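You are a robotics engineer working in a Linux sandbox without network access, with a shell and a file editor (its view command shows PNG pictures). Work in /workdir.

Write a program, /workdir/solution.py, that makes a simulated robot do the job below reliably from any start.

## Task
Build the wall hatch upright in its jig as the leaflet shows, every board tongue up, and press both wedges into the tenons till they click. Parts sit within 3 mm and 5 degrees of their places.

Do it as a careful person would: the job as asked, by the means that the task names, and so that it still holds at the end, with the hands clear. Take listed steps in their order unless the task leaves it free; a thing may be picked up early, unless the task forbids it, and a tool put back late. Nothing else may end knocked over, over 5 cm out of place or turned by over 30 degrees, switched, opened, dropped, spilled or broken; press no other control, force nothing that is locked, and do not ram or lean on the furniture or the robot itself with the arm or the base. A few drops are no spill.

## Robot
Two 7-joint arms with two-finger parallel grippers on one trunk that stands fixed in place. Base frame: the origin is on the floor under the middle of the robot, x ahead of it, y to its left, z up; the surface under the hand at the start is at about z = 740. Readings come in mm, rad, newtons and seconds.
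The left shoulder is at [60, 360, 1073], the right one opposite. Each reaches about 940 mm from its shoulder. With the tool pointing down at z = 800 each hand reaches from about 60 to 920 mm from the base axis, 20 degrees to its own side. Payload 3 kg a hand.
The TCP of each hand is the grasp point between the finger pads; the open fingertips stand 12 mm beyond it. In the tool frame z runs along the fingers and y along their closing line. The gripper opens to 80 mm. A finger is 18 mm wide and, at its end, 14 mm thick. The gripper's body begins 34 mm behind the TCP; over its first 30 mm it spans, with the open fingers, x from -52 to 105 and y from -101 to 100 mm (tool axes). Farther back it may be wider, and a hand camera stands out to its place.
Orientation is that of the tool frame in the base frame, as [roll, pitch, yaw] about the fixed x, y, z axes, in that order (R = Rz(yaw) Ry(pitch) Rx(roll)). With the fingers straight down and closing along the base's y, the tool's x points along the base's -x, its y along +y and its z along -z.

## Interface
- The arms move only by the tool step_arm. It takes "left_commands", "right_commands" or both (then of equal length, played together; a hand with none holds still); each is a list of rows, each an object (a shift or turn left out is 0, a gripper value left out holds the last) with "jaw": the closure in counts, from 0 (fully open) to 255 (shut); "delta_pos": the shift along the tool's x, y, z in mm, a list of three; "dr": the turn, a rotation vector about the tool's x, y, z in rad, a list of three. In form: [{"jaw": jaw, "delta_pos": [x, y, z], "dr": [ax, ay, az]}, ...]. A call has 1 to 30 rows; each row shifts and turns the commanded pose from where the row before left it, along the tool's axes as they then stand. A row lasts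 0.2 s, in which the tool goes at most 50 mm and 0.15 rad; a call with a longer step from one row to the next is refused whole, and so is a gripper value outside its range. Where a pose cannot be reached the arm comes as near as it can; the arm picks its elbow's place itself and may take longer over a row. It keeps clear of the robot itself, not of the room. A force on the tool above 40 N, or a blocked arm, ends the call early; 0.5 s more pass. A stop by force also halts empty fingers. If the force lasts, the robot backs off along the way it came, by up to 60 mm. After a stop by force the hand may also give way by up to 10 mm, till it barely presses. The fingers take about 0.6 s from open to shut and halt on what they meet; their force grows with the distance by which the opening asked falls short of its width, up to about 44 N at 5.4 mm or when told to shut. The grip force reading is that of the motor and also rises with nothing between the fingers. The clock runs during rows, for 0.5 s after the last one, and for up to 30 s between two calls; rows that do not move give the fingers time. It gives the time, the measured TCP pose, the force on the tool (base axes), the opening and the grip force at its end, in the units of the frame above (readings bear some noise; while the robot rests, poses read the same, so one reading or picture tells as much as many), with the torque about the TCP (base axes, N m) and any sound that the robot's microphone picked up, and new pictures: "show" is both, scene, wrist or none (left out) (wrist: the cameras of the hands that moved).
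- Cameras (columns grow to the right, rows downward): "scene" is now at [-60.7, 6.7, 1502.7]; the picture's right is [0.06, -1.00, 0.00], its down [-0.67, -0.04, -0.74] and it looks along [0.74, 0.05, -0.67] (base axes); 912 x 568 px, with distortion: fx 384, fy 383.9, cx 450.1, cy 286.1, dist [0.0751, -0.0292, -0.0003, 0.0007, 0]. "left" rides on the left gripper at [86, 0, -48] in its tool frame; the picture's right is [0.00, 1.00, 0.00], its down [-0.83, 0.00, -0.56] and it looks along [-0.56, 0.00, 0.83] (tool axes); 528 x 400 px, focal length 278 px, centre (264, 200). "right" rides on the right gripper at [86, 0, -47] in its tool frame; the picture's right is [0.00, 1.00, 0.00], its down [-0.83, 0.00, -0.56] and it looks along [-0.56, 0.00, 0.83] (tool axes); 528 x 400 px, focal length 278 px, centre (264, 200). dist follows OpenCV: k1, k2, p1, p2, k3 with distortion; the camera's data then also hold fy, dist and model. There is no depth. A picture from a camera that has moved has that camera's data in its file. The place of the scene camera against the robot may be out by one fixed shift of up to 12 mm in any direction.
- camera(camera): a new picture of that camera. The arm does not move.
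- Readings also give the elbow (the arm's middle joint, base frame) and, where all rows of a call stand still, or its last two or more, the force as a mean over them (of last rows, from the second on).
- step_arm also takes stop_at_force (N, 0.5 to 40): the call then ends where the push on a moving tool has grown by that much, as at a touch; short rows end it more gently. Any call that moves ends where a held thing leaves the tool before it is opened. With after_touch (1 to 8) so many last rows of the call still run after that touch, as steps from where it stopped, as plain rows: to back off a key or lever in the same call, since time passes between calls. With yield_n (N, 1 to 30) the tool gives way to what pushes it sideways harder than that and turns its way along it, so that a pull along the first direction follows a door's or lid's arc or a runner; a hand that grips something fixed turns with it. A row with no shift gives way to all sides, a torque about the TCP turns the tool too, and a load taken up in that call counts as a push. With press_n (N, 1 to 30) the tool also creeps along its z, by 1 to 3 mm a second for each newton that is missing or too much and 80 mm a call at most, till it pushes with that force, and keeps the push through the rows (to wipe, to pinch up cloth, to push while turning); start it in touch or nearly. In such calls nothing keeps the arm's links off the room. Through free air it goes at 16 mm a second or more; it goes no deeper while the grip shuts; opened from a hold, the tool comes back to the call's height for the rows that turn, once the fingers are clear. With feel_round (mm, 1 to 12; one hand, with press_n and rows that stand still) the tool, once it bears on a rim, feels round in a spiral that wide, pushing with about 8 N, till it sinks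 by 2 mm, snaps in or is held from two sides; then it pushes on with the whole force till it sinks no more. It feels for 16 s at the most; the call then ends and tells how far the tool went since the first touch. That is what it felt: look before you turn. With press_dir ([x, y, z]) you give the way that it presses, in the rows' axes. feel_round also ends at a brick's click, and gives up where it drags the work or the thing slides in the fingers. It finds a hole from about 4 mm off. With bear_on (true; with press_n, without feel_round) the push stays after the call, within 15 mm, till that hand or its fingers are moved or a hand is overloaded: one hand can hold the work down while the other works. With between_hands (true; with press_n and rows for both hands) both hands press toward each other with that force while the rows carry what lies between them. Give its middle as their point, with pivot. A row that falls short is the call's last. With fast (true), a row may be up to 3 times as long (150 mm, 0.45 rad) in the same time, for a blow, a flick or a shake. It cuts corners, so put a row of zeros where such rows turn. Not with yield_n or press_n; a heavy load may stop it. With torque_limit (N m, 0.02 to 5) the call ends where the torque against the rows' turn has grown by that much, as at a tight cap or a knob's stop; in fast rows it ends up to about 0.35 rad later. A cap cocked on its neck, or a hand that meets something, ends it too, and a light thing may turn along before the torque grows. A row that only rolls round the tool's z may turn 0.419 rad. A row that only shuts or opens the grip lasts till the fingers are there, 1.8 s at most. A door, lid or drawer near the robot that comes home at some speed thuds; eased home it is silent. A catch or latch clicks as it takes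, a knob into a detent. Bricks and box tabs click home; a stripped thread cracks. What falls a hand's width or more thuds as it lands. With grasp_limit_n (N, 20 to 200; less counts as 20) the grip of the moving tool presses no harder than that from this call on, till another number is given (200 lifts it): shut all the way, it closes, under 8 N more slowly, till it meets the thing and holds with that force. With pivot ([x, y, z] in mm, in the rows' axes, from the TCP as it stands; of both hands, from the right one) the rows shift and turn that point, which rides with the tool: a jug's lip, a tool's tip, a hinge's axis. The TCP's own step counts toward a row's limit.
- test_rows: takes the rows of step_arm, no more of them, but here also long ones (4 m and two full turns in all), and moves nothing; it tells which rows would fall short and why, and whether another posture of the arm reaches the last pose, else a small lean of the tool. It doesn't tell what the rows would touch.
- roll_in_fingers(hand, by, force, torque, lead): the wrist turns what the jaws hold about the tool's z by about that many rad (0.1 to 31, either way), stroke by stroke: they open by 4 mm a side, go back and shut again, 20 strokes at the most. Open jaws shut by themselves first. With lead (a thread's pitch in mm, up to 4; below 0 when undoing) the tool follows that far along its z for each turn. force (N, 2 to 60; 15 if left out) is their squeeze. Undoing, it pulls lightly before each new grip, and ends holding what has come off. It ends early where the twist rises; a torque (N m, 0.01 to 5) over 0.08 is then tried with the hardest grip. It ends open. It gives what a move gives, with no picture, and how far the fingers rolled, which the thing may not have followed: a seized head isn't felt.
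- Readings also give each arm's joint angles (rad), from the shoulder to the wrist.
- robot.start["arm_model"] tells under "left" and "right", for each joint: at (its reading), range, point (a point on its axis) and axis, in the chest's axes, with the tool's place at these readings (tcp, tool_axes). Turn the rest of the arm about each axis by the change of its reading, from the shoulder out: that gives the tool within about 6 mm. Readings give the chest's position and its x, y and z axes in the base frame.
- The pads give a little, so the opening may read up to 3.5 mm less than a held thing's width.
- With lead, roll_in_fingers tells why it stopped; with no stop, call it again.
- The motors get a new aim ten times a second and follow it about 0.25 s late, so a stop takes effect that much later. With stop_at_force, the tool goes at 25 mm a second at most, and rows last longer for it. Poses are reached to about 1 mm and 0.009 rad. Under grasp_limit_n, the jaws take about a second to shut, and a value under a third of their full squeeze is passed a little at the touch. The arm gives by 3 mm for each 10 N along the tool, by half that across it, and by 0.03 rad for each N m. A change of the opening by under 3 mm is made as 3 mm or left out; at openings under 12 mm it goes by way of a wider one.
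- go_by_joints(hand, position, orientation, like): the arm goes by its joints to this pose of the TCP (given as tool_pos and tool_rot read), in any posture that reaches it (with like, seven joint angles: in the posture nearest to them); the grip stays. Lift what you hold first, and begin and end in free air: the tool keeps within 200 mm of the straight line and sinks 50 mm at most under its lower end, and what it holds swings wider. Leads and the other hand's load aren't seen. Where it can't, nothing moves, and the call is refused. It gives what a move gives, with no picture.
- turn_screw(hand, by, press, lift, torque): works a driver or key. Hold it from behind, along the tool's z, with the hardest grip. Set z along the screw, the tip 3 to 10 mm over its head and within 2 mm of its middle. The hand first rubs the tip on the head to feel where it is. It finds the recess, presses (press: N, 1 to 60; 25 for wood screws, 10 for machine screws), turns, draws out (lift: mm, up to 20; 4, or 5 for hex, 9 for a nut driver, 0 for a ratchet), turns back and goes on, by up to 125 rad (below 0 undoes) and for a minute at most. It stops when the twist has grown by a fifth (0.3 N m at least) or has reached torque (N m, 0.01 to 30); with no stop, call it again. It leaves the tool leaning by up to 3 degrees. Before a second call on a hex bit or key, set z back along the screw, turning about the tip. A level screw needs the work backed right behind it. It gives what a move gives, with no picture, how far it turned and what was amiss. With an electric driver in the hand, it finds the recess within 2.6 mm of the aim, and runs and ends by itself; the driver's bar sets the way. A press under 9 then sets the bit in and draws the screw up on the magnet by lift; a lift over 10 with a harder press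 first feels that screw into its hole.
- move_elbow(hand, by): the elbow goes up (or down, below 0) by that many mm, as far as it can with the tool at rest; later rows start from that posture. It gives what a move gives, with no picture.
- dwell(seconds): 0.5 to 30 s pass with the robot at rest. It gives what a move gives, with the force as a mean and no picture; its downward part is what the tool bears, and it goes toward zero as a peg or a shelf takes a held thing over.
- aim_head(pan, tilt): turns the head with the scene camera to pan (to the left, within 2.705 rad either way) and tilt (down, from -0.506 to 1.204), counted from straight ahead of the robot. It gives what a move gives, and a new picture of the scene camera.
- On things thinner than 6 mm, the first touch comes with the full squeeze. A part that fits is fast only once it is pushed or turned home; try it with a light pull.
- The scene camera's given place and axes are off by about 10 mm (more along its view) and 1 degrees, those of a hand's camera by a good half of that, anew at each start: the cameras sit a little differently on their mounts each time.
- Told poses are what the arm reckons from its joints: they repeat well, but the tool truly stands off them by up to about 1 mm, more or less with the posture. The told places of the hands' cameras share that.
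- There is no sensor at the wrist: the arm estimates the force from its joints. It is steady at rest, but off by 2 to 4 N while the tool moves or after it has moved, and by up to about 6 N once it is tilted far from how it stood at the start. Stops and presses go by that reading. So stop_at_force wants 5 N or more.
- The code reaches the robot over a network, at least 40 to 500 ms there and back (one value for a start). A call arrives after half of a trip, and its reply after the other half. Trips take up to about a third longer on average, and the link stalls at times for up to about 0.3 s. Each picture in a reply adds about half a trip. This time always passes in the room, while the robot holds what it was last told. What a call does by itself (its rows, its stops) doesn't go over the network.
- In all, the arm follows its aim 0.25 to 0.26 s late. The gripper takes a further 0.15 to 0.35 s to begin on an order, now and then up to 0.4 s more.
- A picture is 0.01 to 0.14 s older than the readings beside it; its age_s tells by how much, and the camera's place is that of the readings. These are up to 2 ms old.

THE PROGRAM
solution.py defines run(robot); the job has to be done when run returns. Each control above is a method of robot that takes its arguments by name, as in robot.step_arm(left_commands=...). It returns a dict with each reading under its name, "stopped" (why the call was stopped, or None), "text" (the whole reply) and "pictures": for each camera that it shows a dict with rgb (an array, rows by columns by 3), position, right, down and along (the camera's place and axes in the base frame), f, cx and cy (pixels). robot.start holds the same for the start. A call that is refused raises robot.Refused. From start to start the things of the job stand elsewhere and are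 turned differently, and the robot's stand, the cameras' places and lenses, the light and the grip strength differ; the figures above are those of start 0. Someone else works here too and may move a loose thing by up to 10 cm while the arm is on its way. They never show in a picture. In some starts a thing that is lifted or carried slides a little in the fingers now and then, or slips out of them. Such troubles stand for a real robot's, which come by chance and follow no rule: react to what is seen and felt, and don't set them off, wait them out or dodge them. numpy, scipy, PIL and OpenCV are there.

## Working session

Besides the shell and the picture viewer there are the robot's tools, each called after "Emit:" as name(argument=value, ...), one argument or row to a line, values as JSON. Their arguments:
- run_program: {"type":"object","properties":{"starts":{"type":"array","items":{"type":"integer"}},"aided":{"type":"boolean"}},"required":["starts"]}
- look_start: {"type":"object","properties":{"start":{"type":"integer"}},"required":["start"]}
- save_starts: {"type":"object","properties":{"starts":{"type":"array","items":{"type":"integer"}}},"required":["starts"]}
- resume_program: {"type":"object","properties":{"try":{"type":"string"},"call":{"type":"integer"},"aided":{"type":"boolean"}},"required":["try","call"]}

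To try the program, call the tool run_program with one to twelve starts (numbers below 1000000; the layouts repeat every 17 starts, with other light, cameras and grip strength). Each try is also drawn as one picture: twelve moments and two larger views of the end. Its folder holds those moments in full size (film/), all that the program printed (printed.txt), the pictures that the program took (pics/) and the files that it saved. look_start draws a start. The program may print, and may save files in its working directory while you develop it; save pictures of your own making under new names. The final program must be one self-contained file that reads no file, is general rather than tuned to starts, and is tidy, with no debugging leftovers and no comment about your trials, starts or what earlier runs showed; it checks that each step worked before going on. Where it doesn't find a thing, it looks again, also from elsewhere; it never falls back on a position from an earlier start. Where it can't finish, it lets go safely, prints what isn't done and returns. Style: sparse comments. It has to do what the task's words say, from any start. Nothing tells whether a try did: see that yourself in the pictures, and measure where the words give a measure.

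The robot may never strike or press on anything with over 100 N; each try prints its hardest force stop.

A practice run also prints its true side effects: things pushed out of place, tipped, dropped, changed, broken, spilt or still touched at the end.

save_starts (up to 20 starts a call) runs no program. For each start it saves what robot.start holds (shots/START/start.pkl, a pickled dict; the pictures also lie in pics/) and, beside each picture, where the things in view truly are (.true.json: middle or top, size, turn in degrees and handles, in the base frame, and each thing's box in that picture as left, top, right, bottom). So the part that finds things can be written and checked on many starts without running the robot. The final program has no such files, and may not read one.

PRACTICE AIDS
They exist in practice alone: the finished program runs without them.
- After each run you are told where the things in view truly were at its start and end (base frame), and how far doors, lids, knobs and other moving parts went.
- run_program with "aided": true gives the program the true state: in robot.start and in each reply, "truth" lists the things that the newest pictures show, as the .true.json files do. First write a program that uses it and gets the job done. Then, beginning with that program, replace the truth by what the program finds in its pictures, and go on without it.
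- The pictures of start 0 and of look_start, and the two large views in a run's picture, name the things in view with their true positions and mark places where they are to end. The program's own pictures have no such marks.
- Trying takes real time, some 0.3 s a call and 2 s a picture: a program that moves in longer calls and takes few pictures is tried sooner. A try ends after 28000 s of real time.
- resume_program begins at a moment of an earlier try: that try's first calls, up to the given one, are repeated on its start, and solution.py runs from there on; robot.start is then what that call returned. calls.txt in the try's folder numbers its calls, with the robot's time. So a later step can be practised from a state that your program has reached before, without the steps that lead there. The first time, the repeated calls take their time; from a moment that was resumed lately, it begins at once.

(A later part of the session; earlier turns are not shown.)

```bash
cd /workdir && ls && wc -l src/*.py && cat build.sh && cat torture.py && cat debug.py
```

```text
K0.pkl
__pycache__
ana.py
ba.pkl
ba1.py
ba2.py
ba3.py
build.sh
data.py
debug.py
ev.py
ev_pick.pkl
exp1.py
exp2.py
exp3.py
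exp4.py
exp5.py
exp6.py
exp7.py
fake.py
fits.pkl
fo.py
kin.py
lc.py
lc.sh
lg.sh
lib0.py
lib1.py
lib2.py
meas.py
mem.txt
mont.py
mounts.pkl
mounts2.pkl
off.py
pics
runs
sh.py
shots
show.py
simik.py
solution.py
src
src_bak1
src_bak2
src_bak3
start0
stub.py
t1.py
t10.py
t11.py
t12.py
t13.py
t14.py
t15.py
t16.py
t2.py
t20.py
t21.py
t22.py
t23.py
t24.py
t25.py
t26.py
t27.py
t3.py
t30.py
t31.py
t4.py
t5.py
t6.py
t7.py
t8.py
t9.py
tints.pkl
tools.py
torture.py
tracks.pkl
v
  125 src/a_geo.py
  204 src/b_parts.py
  193 src/c_arm.py
  207 src/d_fit.py
  236 src/e_find.py
  331 src/f_plan.py
   57 src/g_move.py
  243 src/h_eyes.py
  266 src/i_job.py
 1862 total
#!/bin/bash
# build.sh [extra files]: development build; build.sh final: the program alone
cd /workdir
if [ "$1" = final ]; then cat src/[a-z]_*.py > solution.py; else cat src/[a-z]_*.py debug.py "$@" > solution.py; fi
python -m py_compile solution.py; python -m pyflakes solution.py 2>/dev/null | head

# ======== forced drops, to practise the recovery
class T: rng = None; load = None; plan = None; count = collections.Counter()
CHANCE = {'wedge': 0.8, 'pale board': 0.55, 'slotted board': 0.6}
def SABOTAGE(spy, name, k):
    J = D.job
    if T.rng is None: T.rng = np.random.default_rng(int(abs(np.sum(spy.start['left_tool_pos'])) * 1000))
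    arm = next((a for a in J.arms if a.load), None)
    if not arm: T.load = None; return
    if arm.load is not T.load:
        T.load = arm.load; key = len(J.placed); T.count[key] += 1
        T.plan = None
        if T.rng.random() < CHANCE.get(arm.load.kind.name, 0.5) * (1, 0.3, 0)[min(T.count[key] - 1, 2)]:
            T.plan = T.rng.choice([0, 0.15, 0.4, 1.0], p=[0.25, 0.3, 0.25, 0.2]) * T.rng.uniform(0.3, 1.5)
    if T.plan is None or name != 'go_by_joints' or k['hand'] != arm.name: return
    if T.plan > 1: T.plan -= 1; return
    r = spy.robot
    if T.plan:
        q = arm.q + T.plan * (np.array(k['like']) - arm.q); P = arm.reach(q)
        try: arm.read(r.go_by_joints(hand=arm.name, position=P[:3, 3].tolist(), orientation=roll_pitch_yaw(P), like=q.tolist()))
        except r.Refused: pass
    T.plan = None
    r.step_arm(**{arm.name + '_commands': [{'jaw': round(255 * (1 - (arm.width + 7) / 80))}, {}]})
    reply = r.step_arm(**{arm.name + '_commands': [{'jaw': 255}]})
    log('DROP', D.calls, brief(arm.load)); D.events.append(f'{D.calls}:DROP'); arm.read(reply); arm.aim = arm.pose
    arm.take_in(reply)


# ======== development harness (not part of the final program)
import sys, pickle, builtins, time, traceback
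_log = open('log.txt', 'w', buffering=1)
np.set_printoptions(precision=2, suppress=True, linewidth=250)
def log(*a): builtins.print(*a, file=_log)
def print(*a): log(*a); builtins.print(*a)
def six(T): return np.r_[T[:3, 3], np.degrees(rotation_vector(T[:3, :3]))].round(1)
class D: calls = 0; job = None; truth = None; truths = {}; clock = 0; events = []; t0 = time.process_time()
def brief(x):
    if isinstance(x, Thing): return f'{x.kind.name}{x.middle.round(1)}'
    if isinstance(x, (Arm, Seat, Kind)): return x.name
    if isinstance(x, Evidence): return 'E(%d %.2f %.2f %.2f)' % x
    if isinstance(x, np.ndarray): return str(x[:3, 3].round(1)) if x.shape == (4, 4) else str(x.round(1)) if x.size < 4 else '.'
    if isinstance(x, (list, tuple)): return '[' + ' '.join(brief(y) for y in x[:4]) + (f' ..{len(x)}]' if len(x) > 4 else ']')
    if isinstance(x, float): return '%.1f' % x
    return str(x) if isinstance(x, (int, np.integer, str, bool, type(None))) else '.'
def traced(cls, name, after=False):
    f = getattr(cls, name); static = isinstance(cls.__dict__.get(name), staticmethod)
    def g(*a, **k):
        head = name + ' ' + ' '.join(brief(x) for x in (*a[0 if static or cls is Arm else 1:], *k.values()))
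        if not after: log('>', D.calls, head)
        try: r = f(*a, **k)
        except Exception as e:
            if not getattr(e, 'told', 0):
                e.told = 1; log('!!', D.calls, name, type(e).__name__, e); D.events.append(f'{D.calls}:{name}:{e}')
                if not isinstance(e, (Trouble, Unfinishable)): log(traceback.format_exc())
            raise
        if after: log('=', D.calls, head, '->', brief(r))
        return r
    setattr(cls, name, staticmethod(g) if static else g)
for n in 'survey calibrate search look_round pick nudge put_down hand_over insert confirm press_home check_pick locate_seated let_go'.split(): traced(Job, n)
traced(Job, 'enter', True); traced(Arm, 'lower', True); traced(Planner, 'plan_pick', True); traced(Planner, 'plan_nudge', True)
_feel = Arm.feel_in
def feel_in(self): D.events.append(f'{D.calls}:feel {self.load.kind.name}'); _feel(self)
Arm.feel_in = feel_in
_measure = Job.measure
def measure(self, arm, *a, **k):
    log('>', D.calls, 'measure', arm.name, brief(a[:2]), k); g = arm.grip; t = time.process_time()
    try: _measure(self, arm, *a, **k)
    except Trouble as e:
        if not getattr(e, 'told', 0): e.told = 1; log('!!', e); D.events.append(f'{D.calls}:measure:{e}')
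        raise
    log('  in hand change', six(inv(arm.grip) @ g), brief(arm.load), '%.1fs' % (time.process_time() - t))
    for t in D.truth or []:
        if norm(arm.load.middle - t['centre']) < 15: log('   truth', t['name'], t['centre'], t['yaw'], t['tilt'])
Job.measure = measure
_evidence = evidence
def evidence(views, thing, others):
    r = _evidence(views, thing, others)
    if sys._getframe(1).f_code.co_name not in ('<lambda>', '<dictcomp>') and not (sys._getframe(1).f_code.co_name == 'find_part' and r.speaks_against): log('   ', len(views), 'views', brief(thing), brief(r))
    return r
_accept = Job.accept
def accept(self, seat, part):
    log('PLACED', seat.name, six(inv(seat.home(part)) @ part.pose), 'cpu %.0f' % (time.process_time() - D.t0)); _accept(self, seat, part)
Job.accept = accept
_fm = Job.find_missing
def find_missing(self, views, *a):
    old = list(self.things); _fm(self, views, *a)
    for t in self.things:
        if t not in old and len(old) > 8:
            near = min(D.truths.values(), key=lambda u: norm(t.middle - u['centre']), default=None)
            log('  FOUND', brief(t), 'z-axis', t.pose[:3, 2].round(2), 'x-axis', t.pose[:3, 0].round(2), near and (near['name'], near['centre'], near['yaw'], near['tilt']))
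    if self.missing(): log('  still missing', [k.name for k in self.missing()], [(u['name'], u['centre'], u['yaw'], u['tilt']) for u in D.truths.values() if all(norm(t.middle - u['centre']) > 8 for t in self.things)])
Job.find_missing = find_missing
_search = Job.search
def search(self, seats): D.truths = {}; return _search(self, seats)
Job.search = search
class Spy:
    def __init__(s, robot): s.robot, s.start, s.Refused = robot, robot.start, robot.Refused
    def __getattr__(s, name):
        def f(**k):
            SABOTAGE(s, name, k)
            try: r = getattr(s.robot, name)(**k)
            except s.Refused as e: log('REFUSED', name, e); raise
            D.calls += 1; D.clock = r.get('clock', D.clock)
            odd = {a: b for a, b in r.items() if a not in s.start and 'mean' not in a and 'allow' not in a and a != 'truth'}
            if name == 'camera':
                D.truth = r.get('truth'); J = D.job; D.truths.update({tuple(u['centre']): u for u in D.truth or []})
                p = dict(r['pictures'][k['camera']]); p['rgb'] = cv2.imencode('.png', p['rgb'])[1]
                pickle.dump(dict(cam=k['camera'], picture=p, truth=D.truth, things=[(t.kind.name, t.pose) for t in J.things], front=J.front, sides=J.sides, table=J.table, unexplored=J.unexplored, placed={n: J.things.index(t) for n, t in J.placed.items()},
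                    arms={a.name: dict(q=a.q, pose=a.pose, width=a.width, mount=a.mount, tint=a.bench_tint, load=J.things.index(a.load) if a.load else None) for a in J.arms}),
                    open('%03d_%s.pkl' % (D.calls, k['camera']), 'wb'))
                log('     ', D.calls, 'shot', k['camera'])
            else:
                h = k.get('hand') or ('left' if 'left_commands' in k else 'right')
                log('     ', D.calls, r['clock'], h[0], name[:4], r[h + '_tool_pos'], 'w', r[h + '_width'], r[h + '_wrist_force'], np.array(r[h + '_joint angles']), str(odd or '')[:260])
                if name == 'go_by_joints' and r['stopped'] and 'left the tool' not in r['stopped']: D.events.append(f'{D.calls}:BUMP {r["stopped"][:40]}')
            return r
        return f
_init = Job.__init__
def init(self, robot): D.job = self; _init(self, robot)
Job.__init__ = init
_run = run
def SABOTAGE(spy, name, k): pass
def run(robot):
    try: _run(Spy(robot))
    finally: print('calls', D.calls, 'clock', D.clock, 'cpu %.0f' % (time.process_time() - D.t0), '; '.join(e.replace('lost track of a', 'lost')[:50] for e in D.events[:24]))
```

```bash
cd /workdir && cat src/a_geo.py src/b_parts.py src/c_arm.py
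```

```text
"""Builds the wall hatch in its jig: rail, stiles, boards, top rail, wedges.

Poses are 4 x 4 matrices in mm. A box is the matrix that maps the cube [-1, 1]^3 onto it.
"""
import collections
import contextlib
import functools
import itertools

import cv2
import numpy as np
from numpy.linalg import inv, norm
from scipy.spatial.transform import Rotation

RANDOM = np.random.default_rng(0)
X, Y, Z = np.eye(3)
CORNERS = np.array(list(itertools.product((-1, 1), repeat=3)))


class Trouble(Exception):
    """A step did not work out."""


class Unfinishable(Exception):
    """There is no use in trying on."""


class Lost(Trouble):
    """A part is not where it was thought to be."""

    def __init__(self, thing):
        super().__init__(f'lost track of a {thing.kind.name}')
        self.thing = thing


# ---------------------------------------------------------------- geometry

def frame(position=(0, 0, 0), axes=np.eye(3)):
    T = np.eye(4)
    T[:3, :3], T[:3, 3] = axes, position
    return T


def shift(x=0, y=0, z=0):
    return frame((x, y, z))


def turn(axis, degrees):
    return frame(axes=Rotation.from_rotvec(np.multiply(axis, degrees), degrees=True).as_matrix())


def twist(v):
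    return frame(v[:3], Rotation.from_rotvec(v[3:]).as_matrix())


def unit(v):
    return v / (norm(v, axis=-1, keepdims=True) + 1e-9)


def aimed(position, z, y):
    z = unit(np.asarray(z, float))
    x = unit(np.cross(y, z))
    return frame(position, np.column_stack([x, np.cross(z, x), z]))


def carry(T, points):
    return points @ T[:3, :3].T + T[:3, 3]


def rotation_vector(R):
    sine = np.stack([R[..., 2, 1] - R[..., 1, 2], R[..., 0, 2] - R[..., 2, 0], R[..., 1, 0] - R[..., 0, 1]], -1) / 2
    cosine = (R[..., 0, 0] + R[..., 1, 1] + R[..., 2, 2] - 1) / 2
    return unit(sine) * np.arctan2(norm(sine, axis=-1), cosine)[..., None]


def roll_pitch_yaw(T):
    yaw = np.arctan2(T[1, 0], T[0, 0])
    R = turn(Z, -np.degrees(yaw)) @ T
    return [float(a) for a in (np.arctan2(-R[1, 2], R[1, 1]), np.arctan2(-R[2, 0], R[0, 0]), yaw)]


def box(*spans):
    spans = np.array([s if np.ndim(s) else (-s, s) for s in spans], float)
    return frame(spans.mean(1), np.diag(np.ptp(spans, axis=1) / 2))


def clearance(moving, fixed, most=40.0):
    """Least gap between each set of moving boxes (..., k, 4, 4) and the fixed ones (m, 4, 4)."""
    sets = moving.reshape(-1, *moving.shape[-3:])
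    least = np.full(len(sets), float(most))
    middle, half = sets[..., :3, 3], abs(sets[..., :3, :3]).sum(-1)
    for B in fixed:
        n, k = np.nonzero((abs(middle - B[:3, 3]) - half - abs(B[:3, :3]).sum(-1)).max(-1) < least[:, None])
        if not len(n):
            continue
        a, b = sets[n, k, :3, :3], B[:3, :3]
        ua, ub = unit(a.swapaxes(1, 2)), np.broadcast_to(unit(b.T), a.shape)
        axes = np.concatenate([ua, ub, unit(np.cross(ua[:, :, None], ub[:, None] + 1e-4)).reshape(-1, 9, 3)], 1)
        apart = abs(axes @ (middle[n, k] - B[:3, 3])[..., None])[..., 0]
        np.minimum.at(least, n, (apart - abs(axes @ a).sum(-1) - abs(axes @ b).sum(-1)).max(1))
    return least.reshape(moving.shape[:-3])


def hidden(eye, points, boxes):
    """Which points the boxes hide from the eye."""
    result = np.zeros(len(points), bool)
    for B in inv(boxes):
        start = carry(B, eye)
        way = carry(B, points) - start + 1e-9
        a, b = (-1 - start) / way, (1 - start) / way
        enter, leave = np.minimum(a, b).max(1), np.maximum(a, b).min(1)
        result |= (enter < leave) & (enter < 1) & (enter > 0)
    return result


def grown(boxes, mm):
    result = boxes.copy()
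    result[..., :3, :3] *= 1 + mm / norm(boxes[..., :3, :3], axis=-2, keepdims=True)
    return result


def depth_in(points, boxes):
    """How deep each point lies in any of the boxes; below zero outside."""
    depths = [((1 - abs(carry(inv(B), points))) * norm(B[:3, :3], axis=0)).min(-1) for B in boxes]
    return np.max([np.full(points.shape[:-1], -np.inf), *depths], 0)

# ---------------------------------------------------------------- shapes

HAND = np.array([box(21, 101, (-62, -34)), box(32, 102, (-128, -62)), box((-52, -20), 24, (-84, -43)),
                 box((30, 80), 10, (-84, -58)), box((74, 105), 15, (-78, -38)),
                 box(44, 44, (-157, -100)), box((44, 90), 28, (-150, -104))])
FINGER = np.array([box(9, (0, 14), (-10, 12)), shift(0, 15, -19) @ turn(X, 40) @ box(10, 5, 12),
                   box(10.5, (10, 27), (-34, -23))])
EDGE_STEP = 1.5
# Log ratios red / green and green / blue, less those of the bench top, with their tolerances.
BROWN = (0.165, 0.035), (0.115, 0.1)
PALE = (0.005, 0.015), (0.05, 0.06)
GREEN = (-0.19, -0.04), (0.1, 0.06)


def hand_boxes(opening):
    finger = shift(0, opening / 2) @ FINGER
    return np.concatenate([finger, turn(Z, 180) @ finger, HAND])


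def block(*spans, bevel=0.0, on='+z', beside='-x+x-y+y'):
    """A convex solid as rows of (normal, offset), bevelled where the faces in on meet those in beside."""
    B = box(*spans)
    faces = {sign + 'xyz'[i]: np.append(s * n, -s * n @ B[:3, 3] - B[i, i])
             for i, n in enumerate((X, Y, Z)) for sign, s in (('-', -1), ('+', 1))}
    return np.array([*faces.values()] + [(faces[a] + faces[b] + [0, 0, 0, bevel]) / 2 ** 0.5
                                         for a in faces for b in faces if bevel and a in on and b in beside])


def taper(x, y, z, bottom, top):
    """A block that narrows across y, from the width top to the width bottom."""
    slope = (top - bottom) / 2 / (z[1] - z[0])
    flanks = [np.array([0, s, -slope, slope * z[0] - bottom / 2 - s * y]) / np.hypot(1, slope) for s in (-1, 1)]
    return np.vstack([block(x, 1, z)[[0, 1, 4, 5]], flanks])


class Kind:
    """What one sort of thing looks like, the room it takes, where it can be gripped and which marks on it lead the way in."""

    def __init__(self, name, colour, hull, solids, cuts=(), marks=(), flips=(0, 180)):
        self.name, self.colour, self.hull, self.solids, self.cuts = name, colour, np.array(hull), solids, cuts
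        self.marks = np.array(marks, float)
        self.flips = [turn(Z, a) for a in flips]
        self.middle, self.size = self.hull[0, :3, 3], 2 * np.diag(self.hull[0])[:3]
        self.length = np.eye(3)[self.size.argmax()]
        self.core = aimed(self.middle, self.length, X + Y / 1e6)
        self.grips = np.zeros((0, 4, 4))
        self.widths, self.depths, self.costs = np.zeros((3, 0))
        self.points, self.tangents, self.faces = self.trace_edges()
        scattered = np.concatenate([carry(B, RANDOM.uniform(-0.8, 0.8, (40, 3))) for B in self.hull])
        self.inside = scattered[self.contains(scattered)]

    def contains(self, points):
        def within(bodies):
            return np.any([(points @ body[:, :3].T < -body[:, 3]).all(-1) for body in bodies], 0)
        return within(self.solids) & ~within(self.cuts) if self.cuts else within(self.solids)

    def trace_edges(self):
        """Points along the edges, with the direction and the two faces' normals at each."""
        planes = np.unique(np.concatenate([*self.solids, *(-cut for cut in self.cuts)]).round(6), axis=0)
        steps, found = (np.arange(-120, 180) + 0.43) * EDGE_STEP, {}
        for a, b in itertools.combinations(planes, 2):
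            tangent = np.cross(a[:3], b[:3])
            if norm(tangent) > 0.1:
                tangent = unit(tangent) * np.sign(tangent @ [1, 2, 4])
                dual = inv([a[:3], b[:3], tangent])
                points = dual @ [-a[3], -b[3], 0] + steps[:, None] * tangent
                around = np.array([[-1, -1, 0], [-1, 1, 0], [1, -1, 0], [1, 1, 0]]) @ dual.T * 0.02
                solid = self.contains(points[:, None] + around)
                for point in points[solid[:, 0] & ~solid[:, 3] & (solid[:, 1] == solid[:, 2])]:
                    found.setdefault((*point.round(2), *tangent.round(2)), (point, tangent, (a[:3], b[:3])))
        return [np.array(column) for column in zip(*found.values())]

    def add_grips(self, face, approach, closing, width, depths, leans, spots=(0,), cost=0.0):
        """Grips from one face, the fingertips so deep past it: at spots along it, leaning about the closing line."""
        rows = list(itertools.product(depths, both(leans), both(spots), (1, -1)))
        grips = np.array([aimed(face + np.cross(approach, closing) * spot + approach * (depth - tip_depth(lean)),
                                approach, closing * side) @ turn(Y, lean) for depth, lean, spot, side in rows])
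        costs = np.array([cost + 0.5 * depths.index(depth) + abs(lean) / 100 + (spot / 70) ** 2
                          for depth, lean, spot, _ in rows])
        free = clearance(grips[:, None] @ HAND, self.hull) > 3.5
        self.grips = np.concatenate([self.grips, grips[free]])
        self.widths = np.append(self.widths, [width] * free.sum())
        self.depths = np.append(self.depths, np.array(rows)[free, 0])
        self.costs = np.append(self.costs, costs[free])


def tip_depth(lean):
    return 12 * np.cos(np.radians(lean)) + 9 * abs(np.sin(np.radians(lean)))


def both(values):
    return sorted({s * v for v in values for s in (1, -1)})


RAIL_HEIGHT, BOARD_HEIGHT, TONGUE, STILE_BODY = 34, 36, 5.5, 217
MORTISE_Y, TENON_Y, FOOT, HEAD, JIG_WALL = 116, -4, 30, 34, 25.7
NOTCHES = range(-125, 126, 50)


def make_rail(name, tongued):
    tongue = (1.75, 94, (RAIL_HEIGHT, RAIL_HEIGHT + TONGUE))
    body = (13, 140, (0, RAIL_HEIGHT))
    cuts = [block(7.4, (y - 10.4, y + 10.4), (-1, 35)) for y in (MORTISE_Y, -MORTISE_Y)]
    marks = [(0, MORTISE_Y, 0), (0, -MORTISE_Y, 0)]
    if tongued:
        kind = Kind(name, BROWN, [box(*body), box(*tongue)], [block(*body), block(*tongue, bevel=1, beside='-x+x')], cuts, marks)
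    else:
        kind = Kind(name, BROWN, [box(*body)], [block(*body)], cuts + [block(2.5, 106, (-1, 6))], marks)
    leans, spots, height = (0, 10, 20, 30), (0, 25, 50, 80), RAIL_HEIGHT + TONGUE * tongued
    kind.add_grips(Z * RAIL_HEIGHT, -Z, X, 26, (24, 17), leans, spots)
    kind.add_grips(Z * RAIL_HEIGHT, -Z, X, 26, (11,), (0, 20), (0, 40), cost=2)
    kind.add_grips(Z * 0, Z, X, 26, (23, 13), (0, 15, 30), (0, 40, 80))
    for s in (X, -X):
        kind.add_grips(s * 13 + Z * height / 2, -s, Z, height, (22,), (0, 15, 30), (0, 40, 80))
    return kind


def make_stile():
    body, tenon = (13, 17, (0, STILE_BODY)), (7, (TENON_Y - 10, TENON_Y + 10), (-FOOT, STILE_BODY + HEAD))
    top = STILE_BODY + HEAD
    kind = Kind('stile', BROWN, [box(*body), box(*tenon)], [block(*body), block(*tenon, bevel=2, on='-z+z')],
                [block(6.5, (9.3, 18), (-1, STILE_BODY + 1)), taper(8, TENON_Y, (top - 20, top + 1), 2, 7.2)],
                [(0, TENON_Y, -FOOT)], flips=(0,))
    leans, spots = (0, 10, 20, 35), (0, 25, 50)
    for s in (X, -X):
        kind.add_grips(s * 13 + kind.middle, -s, Y, 34, (22.5, 17), leans, spots)
    for s in (Y, -Y):
        kind.add_grips(s * 17 + kind.middle, -s, X, 26, (27,), leans, spots)
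        kind.add_grips(s * 17 + kind.middle, -s, X, 26, (15,), (0, 20), (0, 40), cost=1.5)
    kind.add_grips(Y * TENON_Y + Z * top, -Z, X, 14, (30,), (0, 10), cost=0.5)
    return kind


def make_board(name, slotted):
    body, tongue = (6, 102, (0, BOARD_HEIGHT)), (1.75, 102, (BOARD_HEIGHT, BOARD_HEIGHT + TONGUE))
    solids = [block(*body, bevel=1.5, on='-z+z', beside='-x+x'), block(*tongue, bevel=1, beside='-x+x')]
    cuts = [block(2.5, 103, (-1, 6))] + [block(7, 36, (15, 27), bevel=3.5, on='-z+z', beside='-y+y')] * slotted
    kind = Kind(name, BROWN if slotted else PALE, [box(*body), box(*tongue)], solids, cuts, [Y * 102, -Y * 102])
    height, spots = BOARD_HEIGHT + TONGUE, (0, 6, 12, 18, 25, 40)
    kind.add_grips(Z * BOARD_HEIGHT, -Z, X, 12, (22,), (0, 10, 15, 20), spots)
    kind.add_grips(Z * BOARD_HEIGHT, -Z, X, 12, (31,), (0, 5, 10), spots, cost=0.2)
    kind.add_grips(Z * BOARD_HEIGHT, -Z, X, 12, (22,), (0, 20), (80,))
    kind.add_grips(Z * BOARD_HEIGHT, -Z, X, 12, (11,), (0, 20), (0, 25, 70), cost=2)
    kind.add_grips(Z * 0, Z, X, 12, (24, 12), (0, 20), (0, 40, 80))
    for s in (X, -X):
        kind.add_grips(s * 6 + Z * height / 2, -s, Z, height, (16, 10, 8), (0, 25), (0, 40, 70))
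    return kind


def make_wedge():
    kind = Kind('wedge', BROWN, [box(6.5, 4, (0, 38))], [taper(6.5, 0, (0, 38), 2, 8)], marks=[(0, 0, 0)])
    kind.add_grips(Z * 38, -Z, X, 13, (12,), (0, 10, 20))
    for s in (1, -1):
        flank = turn(X, -4.5 * s)[:3, 1] * s
        kind.add_grips(Y * 3.3 * s + Z * 29, -flank, X, 13, (12, 5.5, 4.5, 3.5), (0, 10, 20))
        kind.add_grips(X * 6.5 * s + Z * 29, -X * s, Y, 7.5, (11, 8), (0, 15, 30), cost=0.5)
    return kind


def make_jig():
    walls = [(x, y, (0, JIG_WALL)) for x in ((13.8, 32), (-32, -13.8)) for y in ((50, 130), (-130, -50))]
    stops = [(19.4, y, (0, 20)) for y in ((141.2, 152.8), (-152.8, -141.2))]
    plate = (50, 165, (-12, 0))
    return Kind('jig', GREEN, [box(*plate)] + [box(*b) for b in walls + stops],
                [block(*plate, bevel=1)] + [block(*b, bevel=1.5) for b in walls + stops])


def make_holder():
    blocks = [(15.3, 58.3, (0, 5)), (15.3, 44.3, (0, 18.8))]
    return Kind('wedge holder', GREEN, [box(*b) for b in blocks], [block(*b) for b in blocks])


def make_rack():
    strips, ends = ((60, 80), (-80, -60)), [-143.5, *(x + side for x in NOTCHES for side in (-6.7, 6.7)), 143.5]
    blocks = [(143.5, y, (0, 8)) for y in strips] + [(10, 60, (0, 6))]
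    blocks += [(x, y, (0, 18.3)) for x in zip(ends[::2], ends[1::2]) for y in strips]
    return Kind('board rack', GREEN, [box(*b) for b in blocks], [block(*b) for b in blocks])


JIG, HOLDER, RACK, STILE, WEDGE = make_jig(), make_holder(), make_rack(), make_stile(), make_wedge()
TONGUED_RAIL, GROOVED_RAIL = make_rail('tongued rail', True), make_rail('grooved rail', False)
PALE_BOARD, SLOTTED_BOARD = make_board('pale board', False), make_board('slotted board', True)
PARTS = collections.Counter({TONGUED_RAIL: 1, STILE: 2, PALE_BOARD: 5, SLOTTED_BOARD: 1, GROOVED_RAIL: 1, WEDGE: 2})
NESTS = {RACK: [((PALE_BOARD, SLOTTED_BOARD), shift(x, 0, 8)) for x in NOTCHES],
         HOLDER: [((WEDGE,), shift(0, y, 6)) for y in (25, -25)]}


class Thing:
    def __init__(self, kind, pose):
        self.kind, self.pose = kind, pose

    @property
    def boxes(self):
        return self.pose @ self.kind.hull

    @property
    def middle(self):
        return carry(self.pose, self.kind.middle)



def boxes_of(things):
    return np.concatenate([HAND[:0], *(thing.boxes for thing in things)])

# ---------------------------------------------------------------- arms

REST = np.array([0.2, 0.5, 0.0, 1.7, 0.0, 1.0, -0.8])
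STIFF = np.array([0.5, 1.0, 0.7, 0.3, 0.25, 0.3, 0.05])
STRETCHED = 0.52


class Chain:
    """Kinematics and rough shape of one arm."""

    def __init__(self, start, name):
        model = start['arm_model'][name]
        chest = frame(start['chest position'], np.transpose(start['chest axes']))
        self.side = 1 if name == 'left' else -1
        self.zero = np.array(model['at'])
        self.low, self.high = np.transpose(model['range']).copy()
        self.low[3] = STRETCHED
        self.points = p = carry(chest, np.array(model['point']))
        self.axes = a = unit(np.array(model['axis']) @ chest[:3, :3].T)
        self.tool = chest @ aimed(model['tcp'], model['tool_axes'][2], model['tool_axes'][1])
        self.screws = np.zeros((7, 4, 4))
        self.screws[:, :3, :3] = np.cross(np.eye(3), a[:, None])
        self.screws[:, :3, 3] = np.cross(p, a)
        elbow_axis, wrist_axis = (v * np.sign(v @ Y) * -self.side for v in (a[3], a[5]))
        forearm = aimed(p[5], a[4] * np.sign(a[4] @ (p[5] - p[3])), wrist_axis)
        wrist = aimed(p[5], self.tool[:3, 2], wrist_axis)
        out = np.sign(wrist[:3, 0] @ (p[6] - p[5]))
        self.links = np.array([aimed(p[1], p[3] - p[1], elbow_axis) @ box(75, 110, (0, 390)),
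                               forearm @ box(62, 62, (-400, -150)), forearm @ box(55, (-50, 125), (-190, 48)),
                               wrist @ box(sorted([-48 * out, 132 * out]), (-44, 50), (-82, 51))])
        self.link_joints = [2, 4, 4, 5]
        self.stock = np.clip(RANDOM.normal(REST, [0.6, 0.45, 0.5, 0.6, 1.6, 0.6, 1.8], (40000, 7)), self.low, self.high)
        self.stock_keys = self.key(self.reach(self.stock))

    @staticmethod
    def key(T):
        return np.concatenate([T[:, :3, 3] / 250, T[:, :3, 0] * 0.7, T[:, :3, 2] * 1.3], 1).astype(np.float32)

    def frames(self, q):
        angle = (q - self.zero)[..., None, None]
        steps = np.eye(4) + np.sin(angle) * self.screws + (1 - np.cos(angle)) * (self.screws @ self.screws)
        for i in range(1, 7):
            steps[..., i, :, :] = steps[..., i - 1, :, :] @ steps[..., i, :, :]
        return steps

    def reach(self, q):
        return self.frames(q)[..., 6, :, :] @ self.tool

    def boxes(self, q, on_tool, tool=None):
        frames = self.frames(q)
        tool = frames[..., 6, :, :] @ self.tool if tool is None else tool
        return np.concatenate([tool[..., None, :, :] @ on_tool, frames[..., self.link_joints, :, :] @ self.links], -3)

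    def strain(self, q):
        room = np.minimum(q - self.low, self.high - q)
        return ((q - REST) ** 2 @ STIFF) * 0.3 + (np.maximum(0.35 - room, 0) ** 2).sum(-1) * 12

    def solve(self, goals, q, rounds, ease=0.0):
        """Least-motion inverse kinematics, as the arm does it; with ease it also relaxes the posture."""
        for i in range(rounds + 1):
            frames = self.frames(q)
            tool = frames[:, 6] @ self.tool
            error = np.concatenate([goals[:, :3, 3] - tool[:, :3, 3],
                                    300 * rotation_vector(goals[:, :3, :3] @ tool[:, :3, :3].swapaxes(1, 2))], 1)
            if i == rounds:
                return q, norm(error, axis=1) < 0.5
            axes = (frames[..., :3, :3] @ self.axes[..., None])[..., 0]
            arms = tool[:, None, :3, 3] - (frames[..., :3, :3] @ self.points[..., None])[..., 0] - frames[..., :3, 3]
            J = np.concatenate([np.cross(axes, arms), 300 * axes], 2)
            wish = (REST - q) * STIFF + 3 * (np.maximum(self.low + 0.35 - q, 0) - np.maximum(q + 0.35 - self.high, 0))
            wish = wish * (ease if i < rounds - 5 else 0)
            rest = error[..., None] - J.swapaxes(1, 2) @ wish[..., None]
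            step = wish + (J @ np.linalg.solve(J.swapaxes(1, 2) @ J + 10 * np.eye(6), rest))[..., 0]
            q = np.clip(q + step / np.maximum(1, abs(step).max(1, keepdims=True) / 0.4), self.low, self.high)

    def postures(self, goals, seeds=4):
        """A few relaxed postures for each tool pose: (n, seeds, 7), and which of them reach it."""
        nearness = 2 * self.key(goals) @ self.stock_keys.T - (self.stock_keys ** 2).sum(1)
        q = self.stock[np.argpartition(-nearness, seeds, axis=1)[:, :seeds]].reshape(-1, 7)
        q, good = self.solve(np.repeat(goals, seeds, 0), q, 22, ease=0.25)
        return q.reshape(-1, seeds, 7), good.reshape(-1, seeds)

    def within_reach(self, T):
        shoulder, elbow, wrist = self.points[[1, 3, 5]]
        length = norm(elbow - shoulder) + norm(wrist - elbow)
        at_tool, seen = carry(inv(self.tool), wrist), (inv(T) @ np.append(shoulder, 1))[..., :3]
        return np.hypot(norm(seen[..., :2], axis=-1) - norm(at_tool[:2]), seen[..., 2] - at_tool[2]) < length


class Arm(Chain):
    """One arm's state and its plain moves."""

    def __init__(self, robot, name):
        super().__init__(robot.start, name)
        self.robot, self.name = robot, name
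        self.load = self.grip = self.other = None
        self.read(robot.start)
        self.aim, self.heard, self.goes = self.pose, '', 0
        self.picture, self.bench_tint = robot.start['pictures'][name], 0.0
        self.mount = inv(self.pose) @ told_pose(self.picture)

    def read(self, reply):
        position, angles, joints, self.width = (reply[f'{self.name}_{key}']
                                                for key in ('tool_pos', 'tool_rot', 'joint angles', 'width'))
        self.q, self.pose = np.array(joints), frame(position, Rotation.from_euler('xyz', angles).as_matrix())
        if self.load:
            self.load.pose = self.pose @ inv(self.grip)

    def hold(self, thing, grip):
        self.load, self.grip, self.goes = thing, grip, 0

    @property
    def on_tool(self):
        hand = hand_boxes(self.width)
        return np.concatenate([hand, inv(self.grip) @ self.load.kind.hull]) if self.load else hand

    @property
    def body(self):
        return self.boxes(self.q, hand_boxes(self.width), self.pose)

    def view_from(self, tool, opening):
        """What the camera would have before it at a tool pose."""
        blockers = np.concatenate([tool @ hand_boxes(opening)[:2 * len(FINGER)], self.other.body])
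        return View(self.picture, tool @ self.mount, blockers, self.bench_tint)

    def shoot(self):
        self.picture = self.robot.camera(camera=self.name)['pictures'][self.name]
        return self.view_from(self.pose, self.width)

    def take_in(self, reply):
        self.heard += str(reply.get('heard', ''))
        for arm in (self, self.other):
            arm.read(reply)
        for arm in (self, self.other):
            if arm.load and arm.width < 2:
                lost, arm.load = arm.load, None
                raise Lost(lost)
        return reply

    def call(self, control, aim, **arguments):
        """Makes a move; tells whether it went all the way."""
        reply = control(**arguments)
        arrived = not reply['stopped'] and not any('out of reach' in key for key in reply)
        self.read(reply)
        self.aim = aim if arrived else self.pose
        self.take_in(reply)
        if 'left the tool' in str(reply['stopped']):
            self.take_in(self.robot.dwell(seconds=0.6))
        return arrived

    def step(self, aim, rows, **options):
        return self.call(self.robot.step_arm, aim, **{f'{self.name}_commands': rows}, **options)

    def slide(self, goal, stride=25, **options):
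        """A straight move of the tool."""
        start = self.aim
        way, spin = (goal - start)[:3, 3], rotation_vector(start[:3, :3].T @ goal[:3, :3])
        n = min(29, int(1 + max(norm(way) / stride, norm(spin) / 0.1)))
        axes = start[:3, :3] @ Rotation.from_rotvec(np.arange(n)[:, None] * spin / n).as_matrix()
        return self.step(goal, [{'delta_pos': (way @ a / n).tolist(), 'dr': (spin / n).tolist()} for a in axes] + [{}], **options)

    def lower(self, height, force):
        """Lowers the tool to a height or a touch; gives what is left of the way."""
        if self.aim[2, 3] > height:
            self.slide(shift(0, 0, height - self.aim[2, 3]) @ self.aim, stop_at_force=force)
        return self.pose[2, 3] - height

    def bear_down(self, way, force):
        """A level move under a steady push down."""
        self.slide(frame(way) @ self.aim, stride=6, press_n=force, press_dir=(-self.aim[2, :3]).tolist())
        self.aim = self.pose

    def feel_in(self):
        self.step(self.aim, [{}] * 3, press_n=10, feel_round=3, press_dir=(-self.aim[2, :3]).tolist())
        self.aim = self.pose

    def jaws(self, opening):
        self.step(self.aim, [{'jaw': round(255 * (1 - min(opening, 80) / 80))}])

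    def swing(self, q, pose):
        """Goes to a nearby posture by the joints or, where the robot refuses that, by short straight moves."""
        try:
            arrived = self.call(self.robot.go_by_joints, pose, hand=self.name, position=pose[:3, 3].tolist(),
                                orientation=roll_pitch_yaw(pose), like=q.tolist())
        except self.robot.Refused:
            arrived = all(self.slide(stop) for stop in [*self.reach(np.linspace(self.q, q, 7)[1:-1]), pose])
        if not arrived:
            raise Trouble(f'the {self.name} arm was stopped on its way')


def told_pose(picture):
    return aimed(picture['position'], picture['along'], picture['down'])
```

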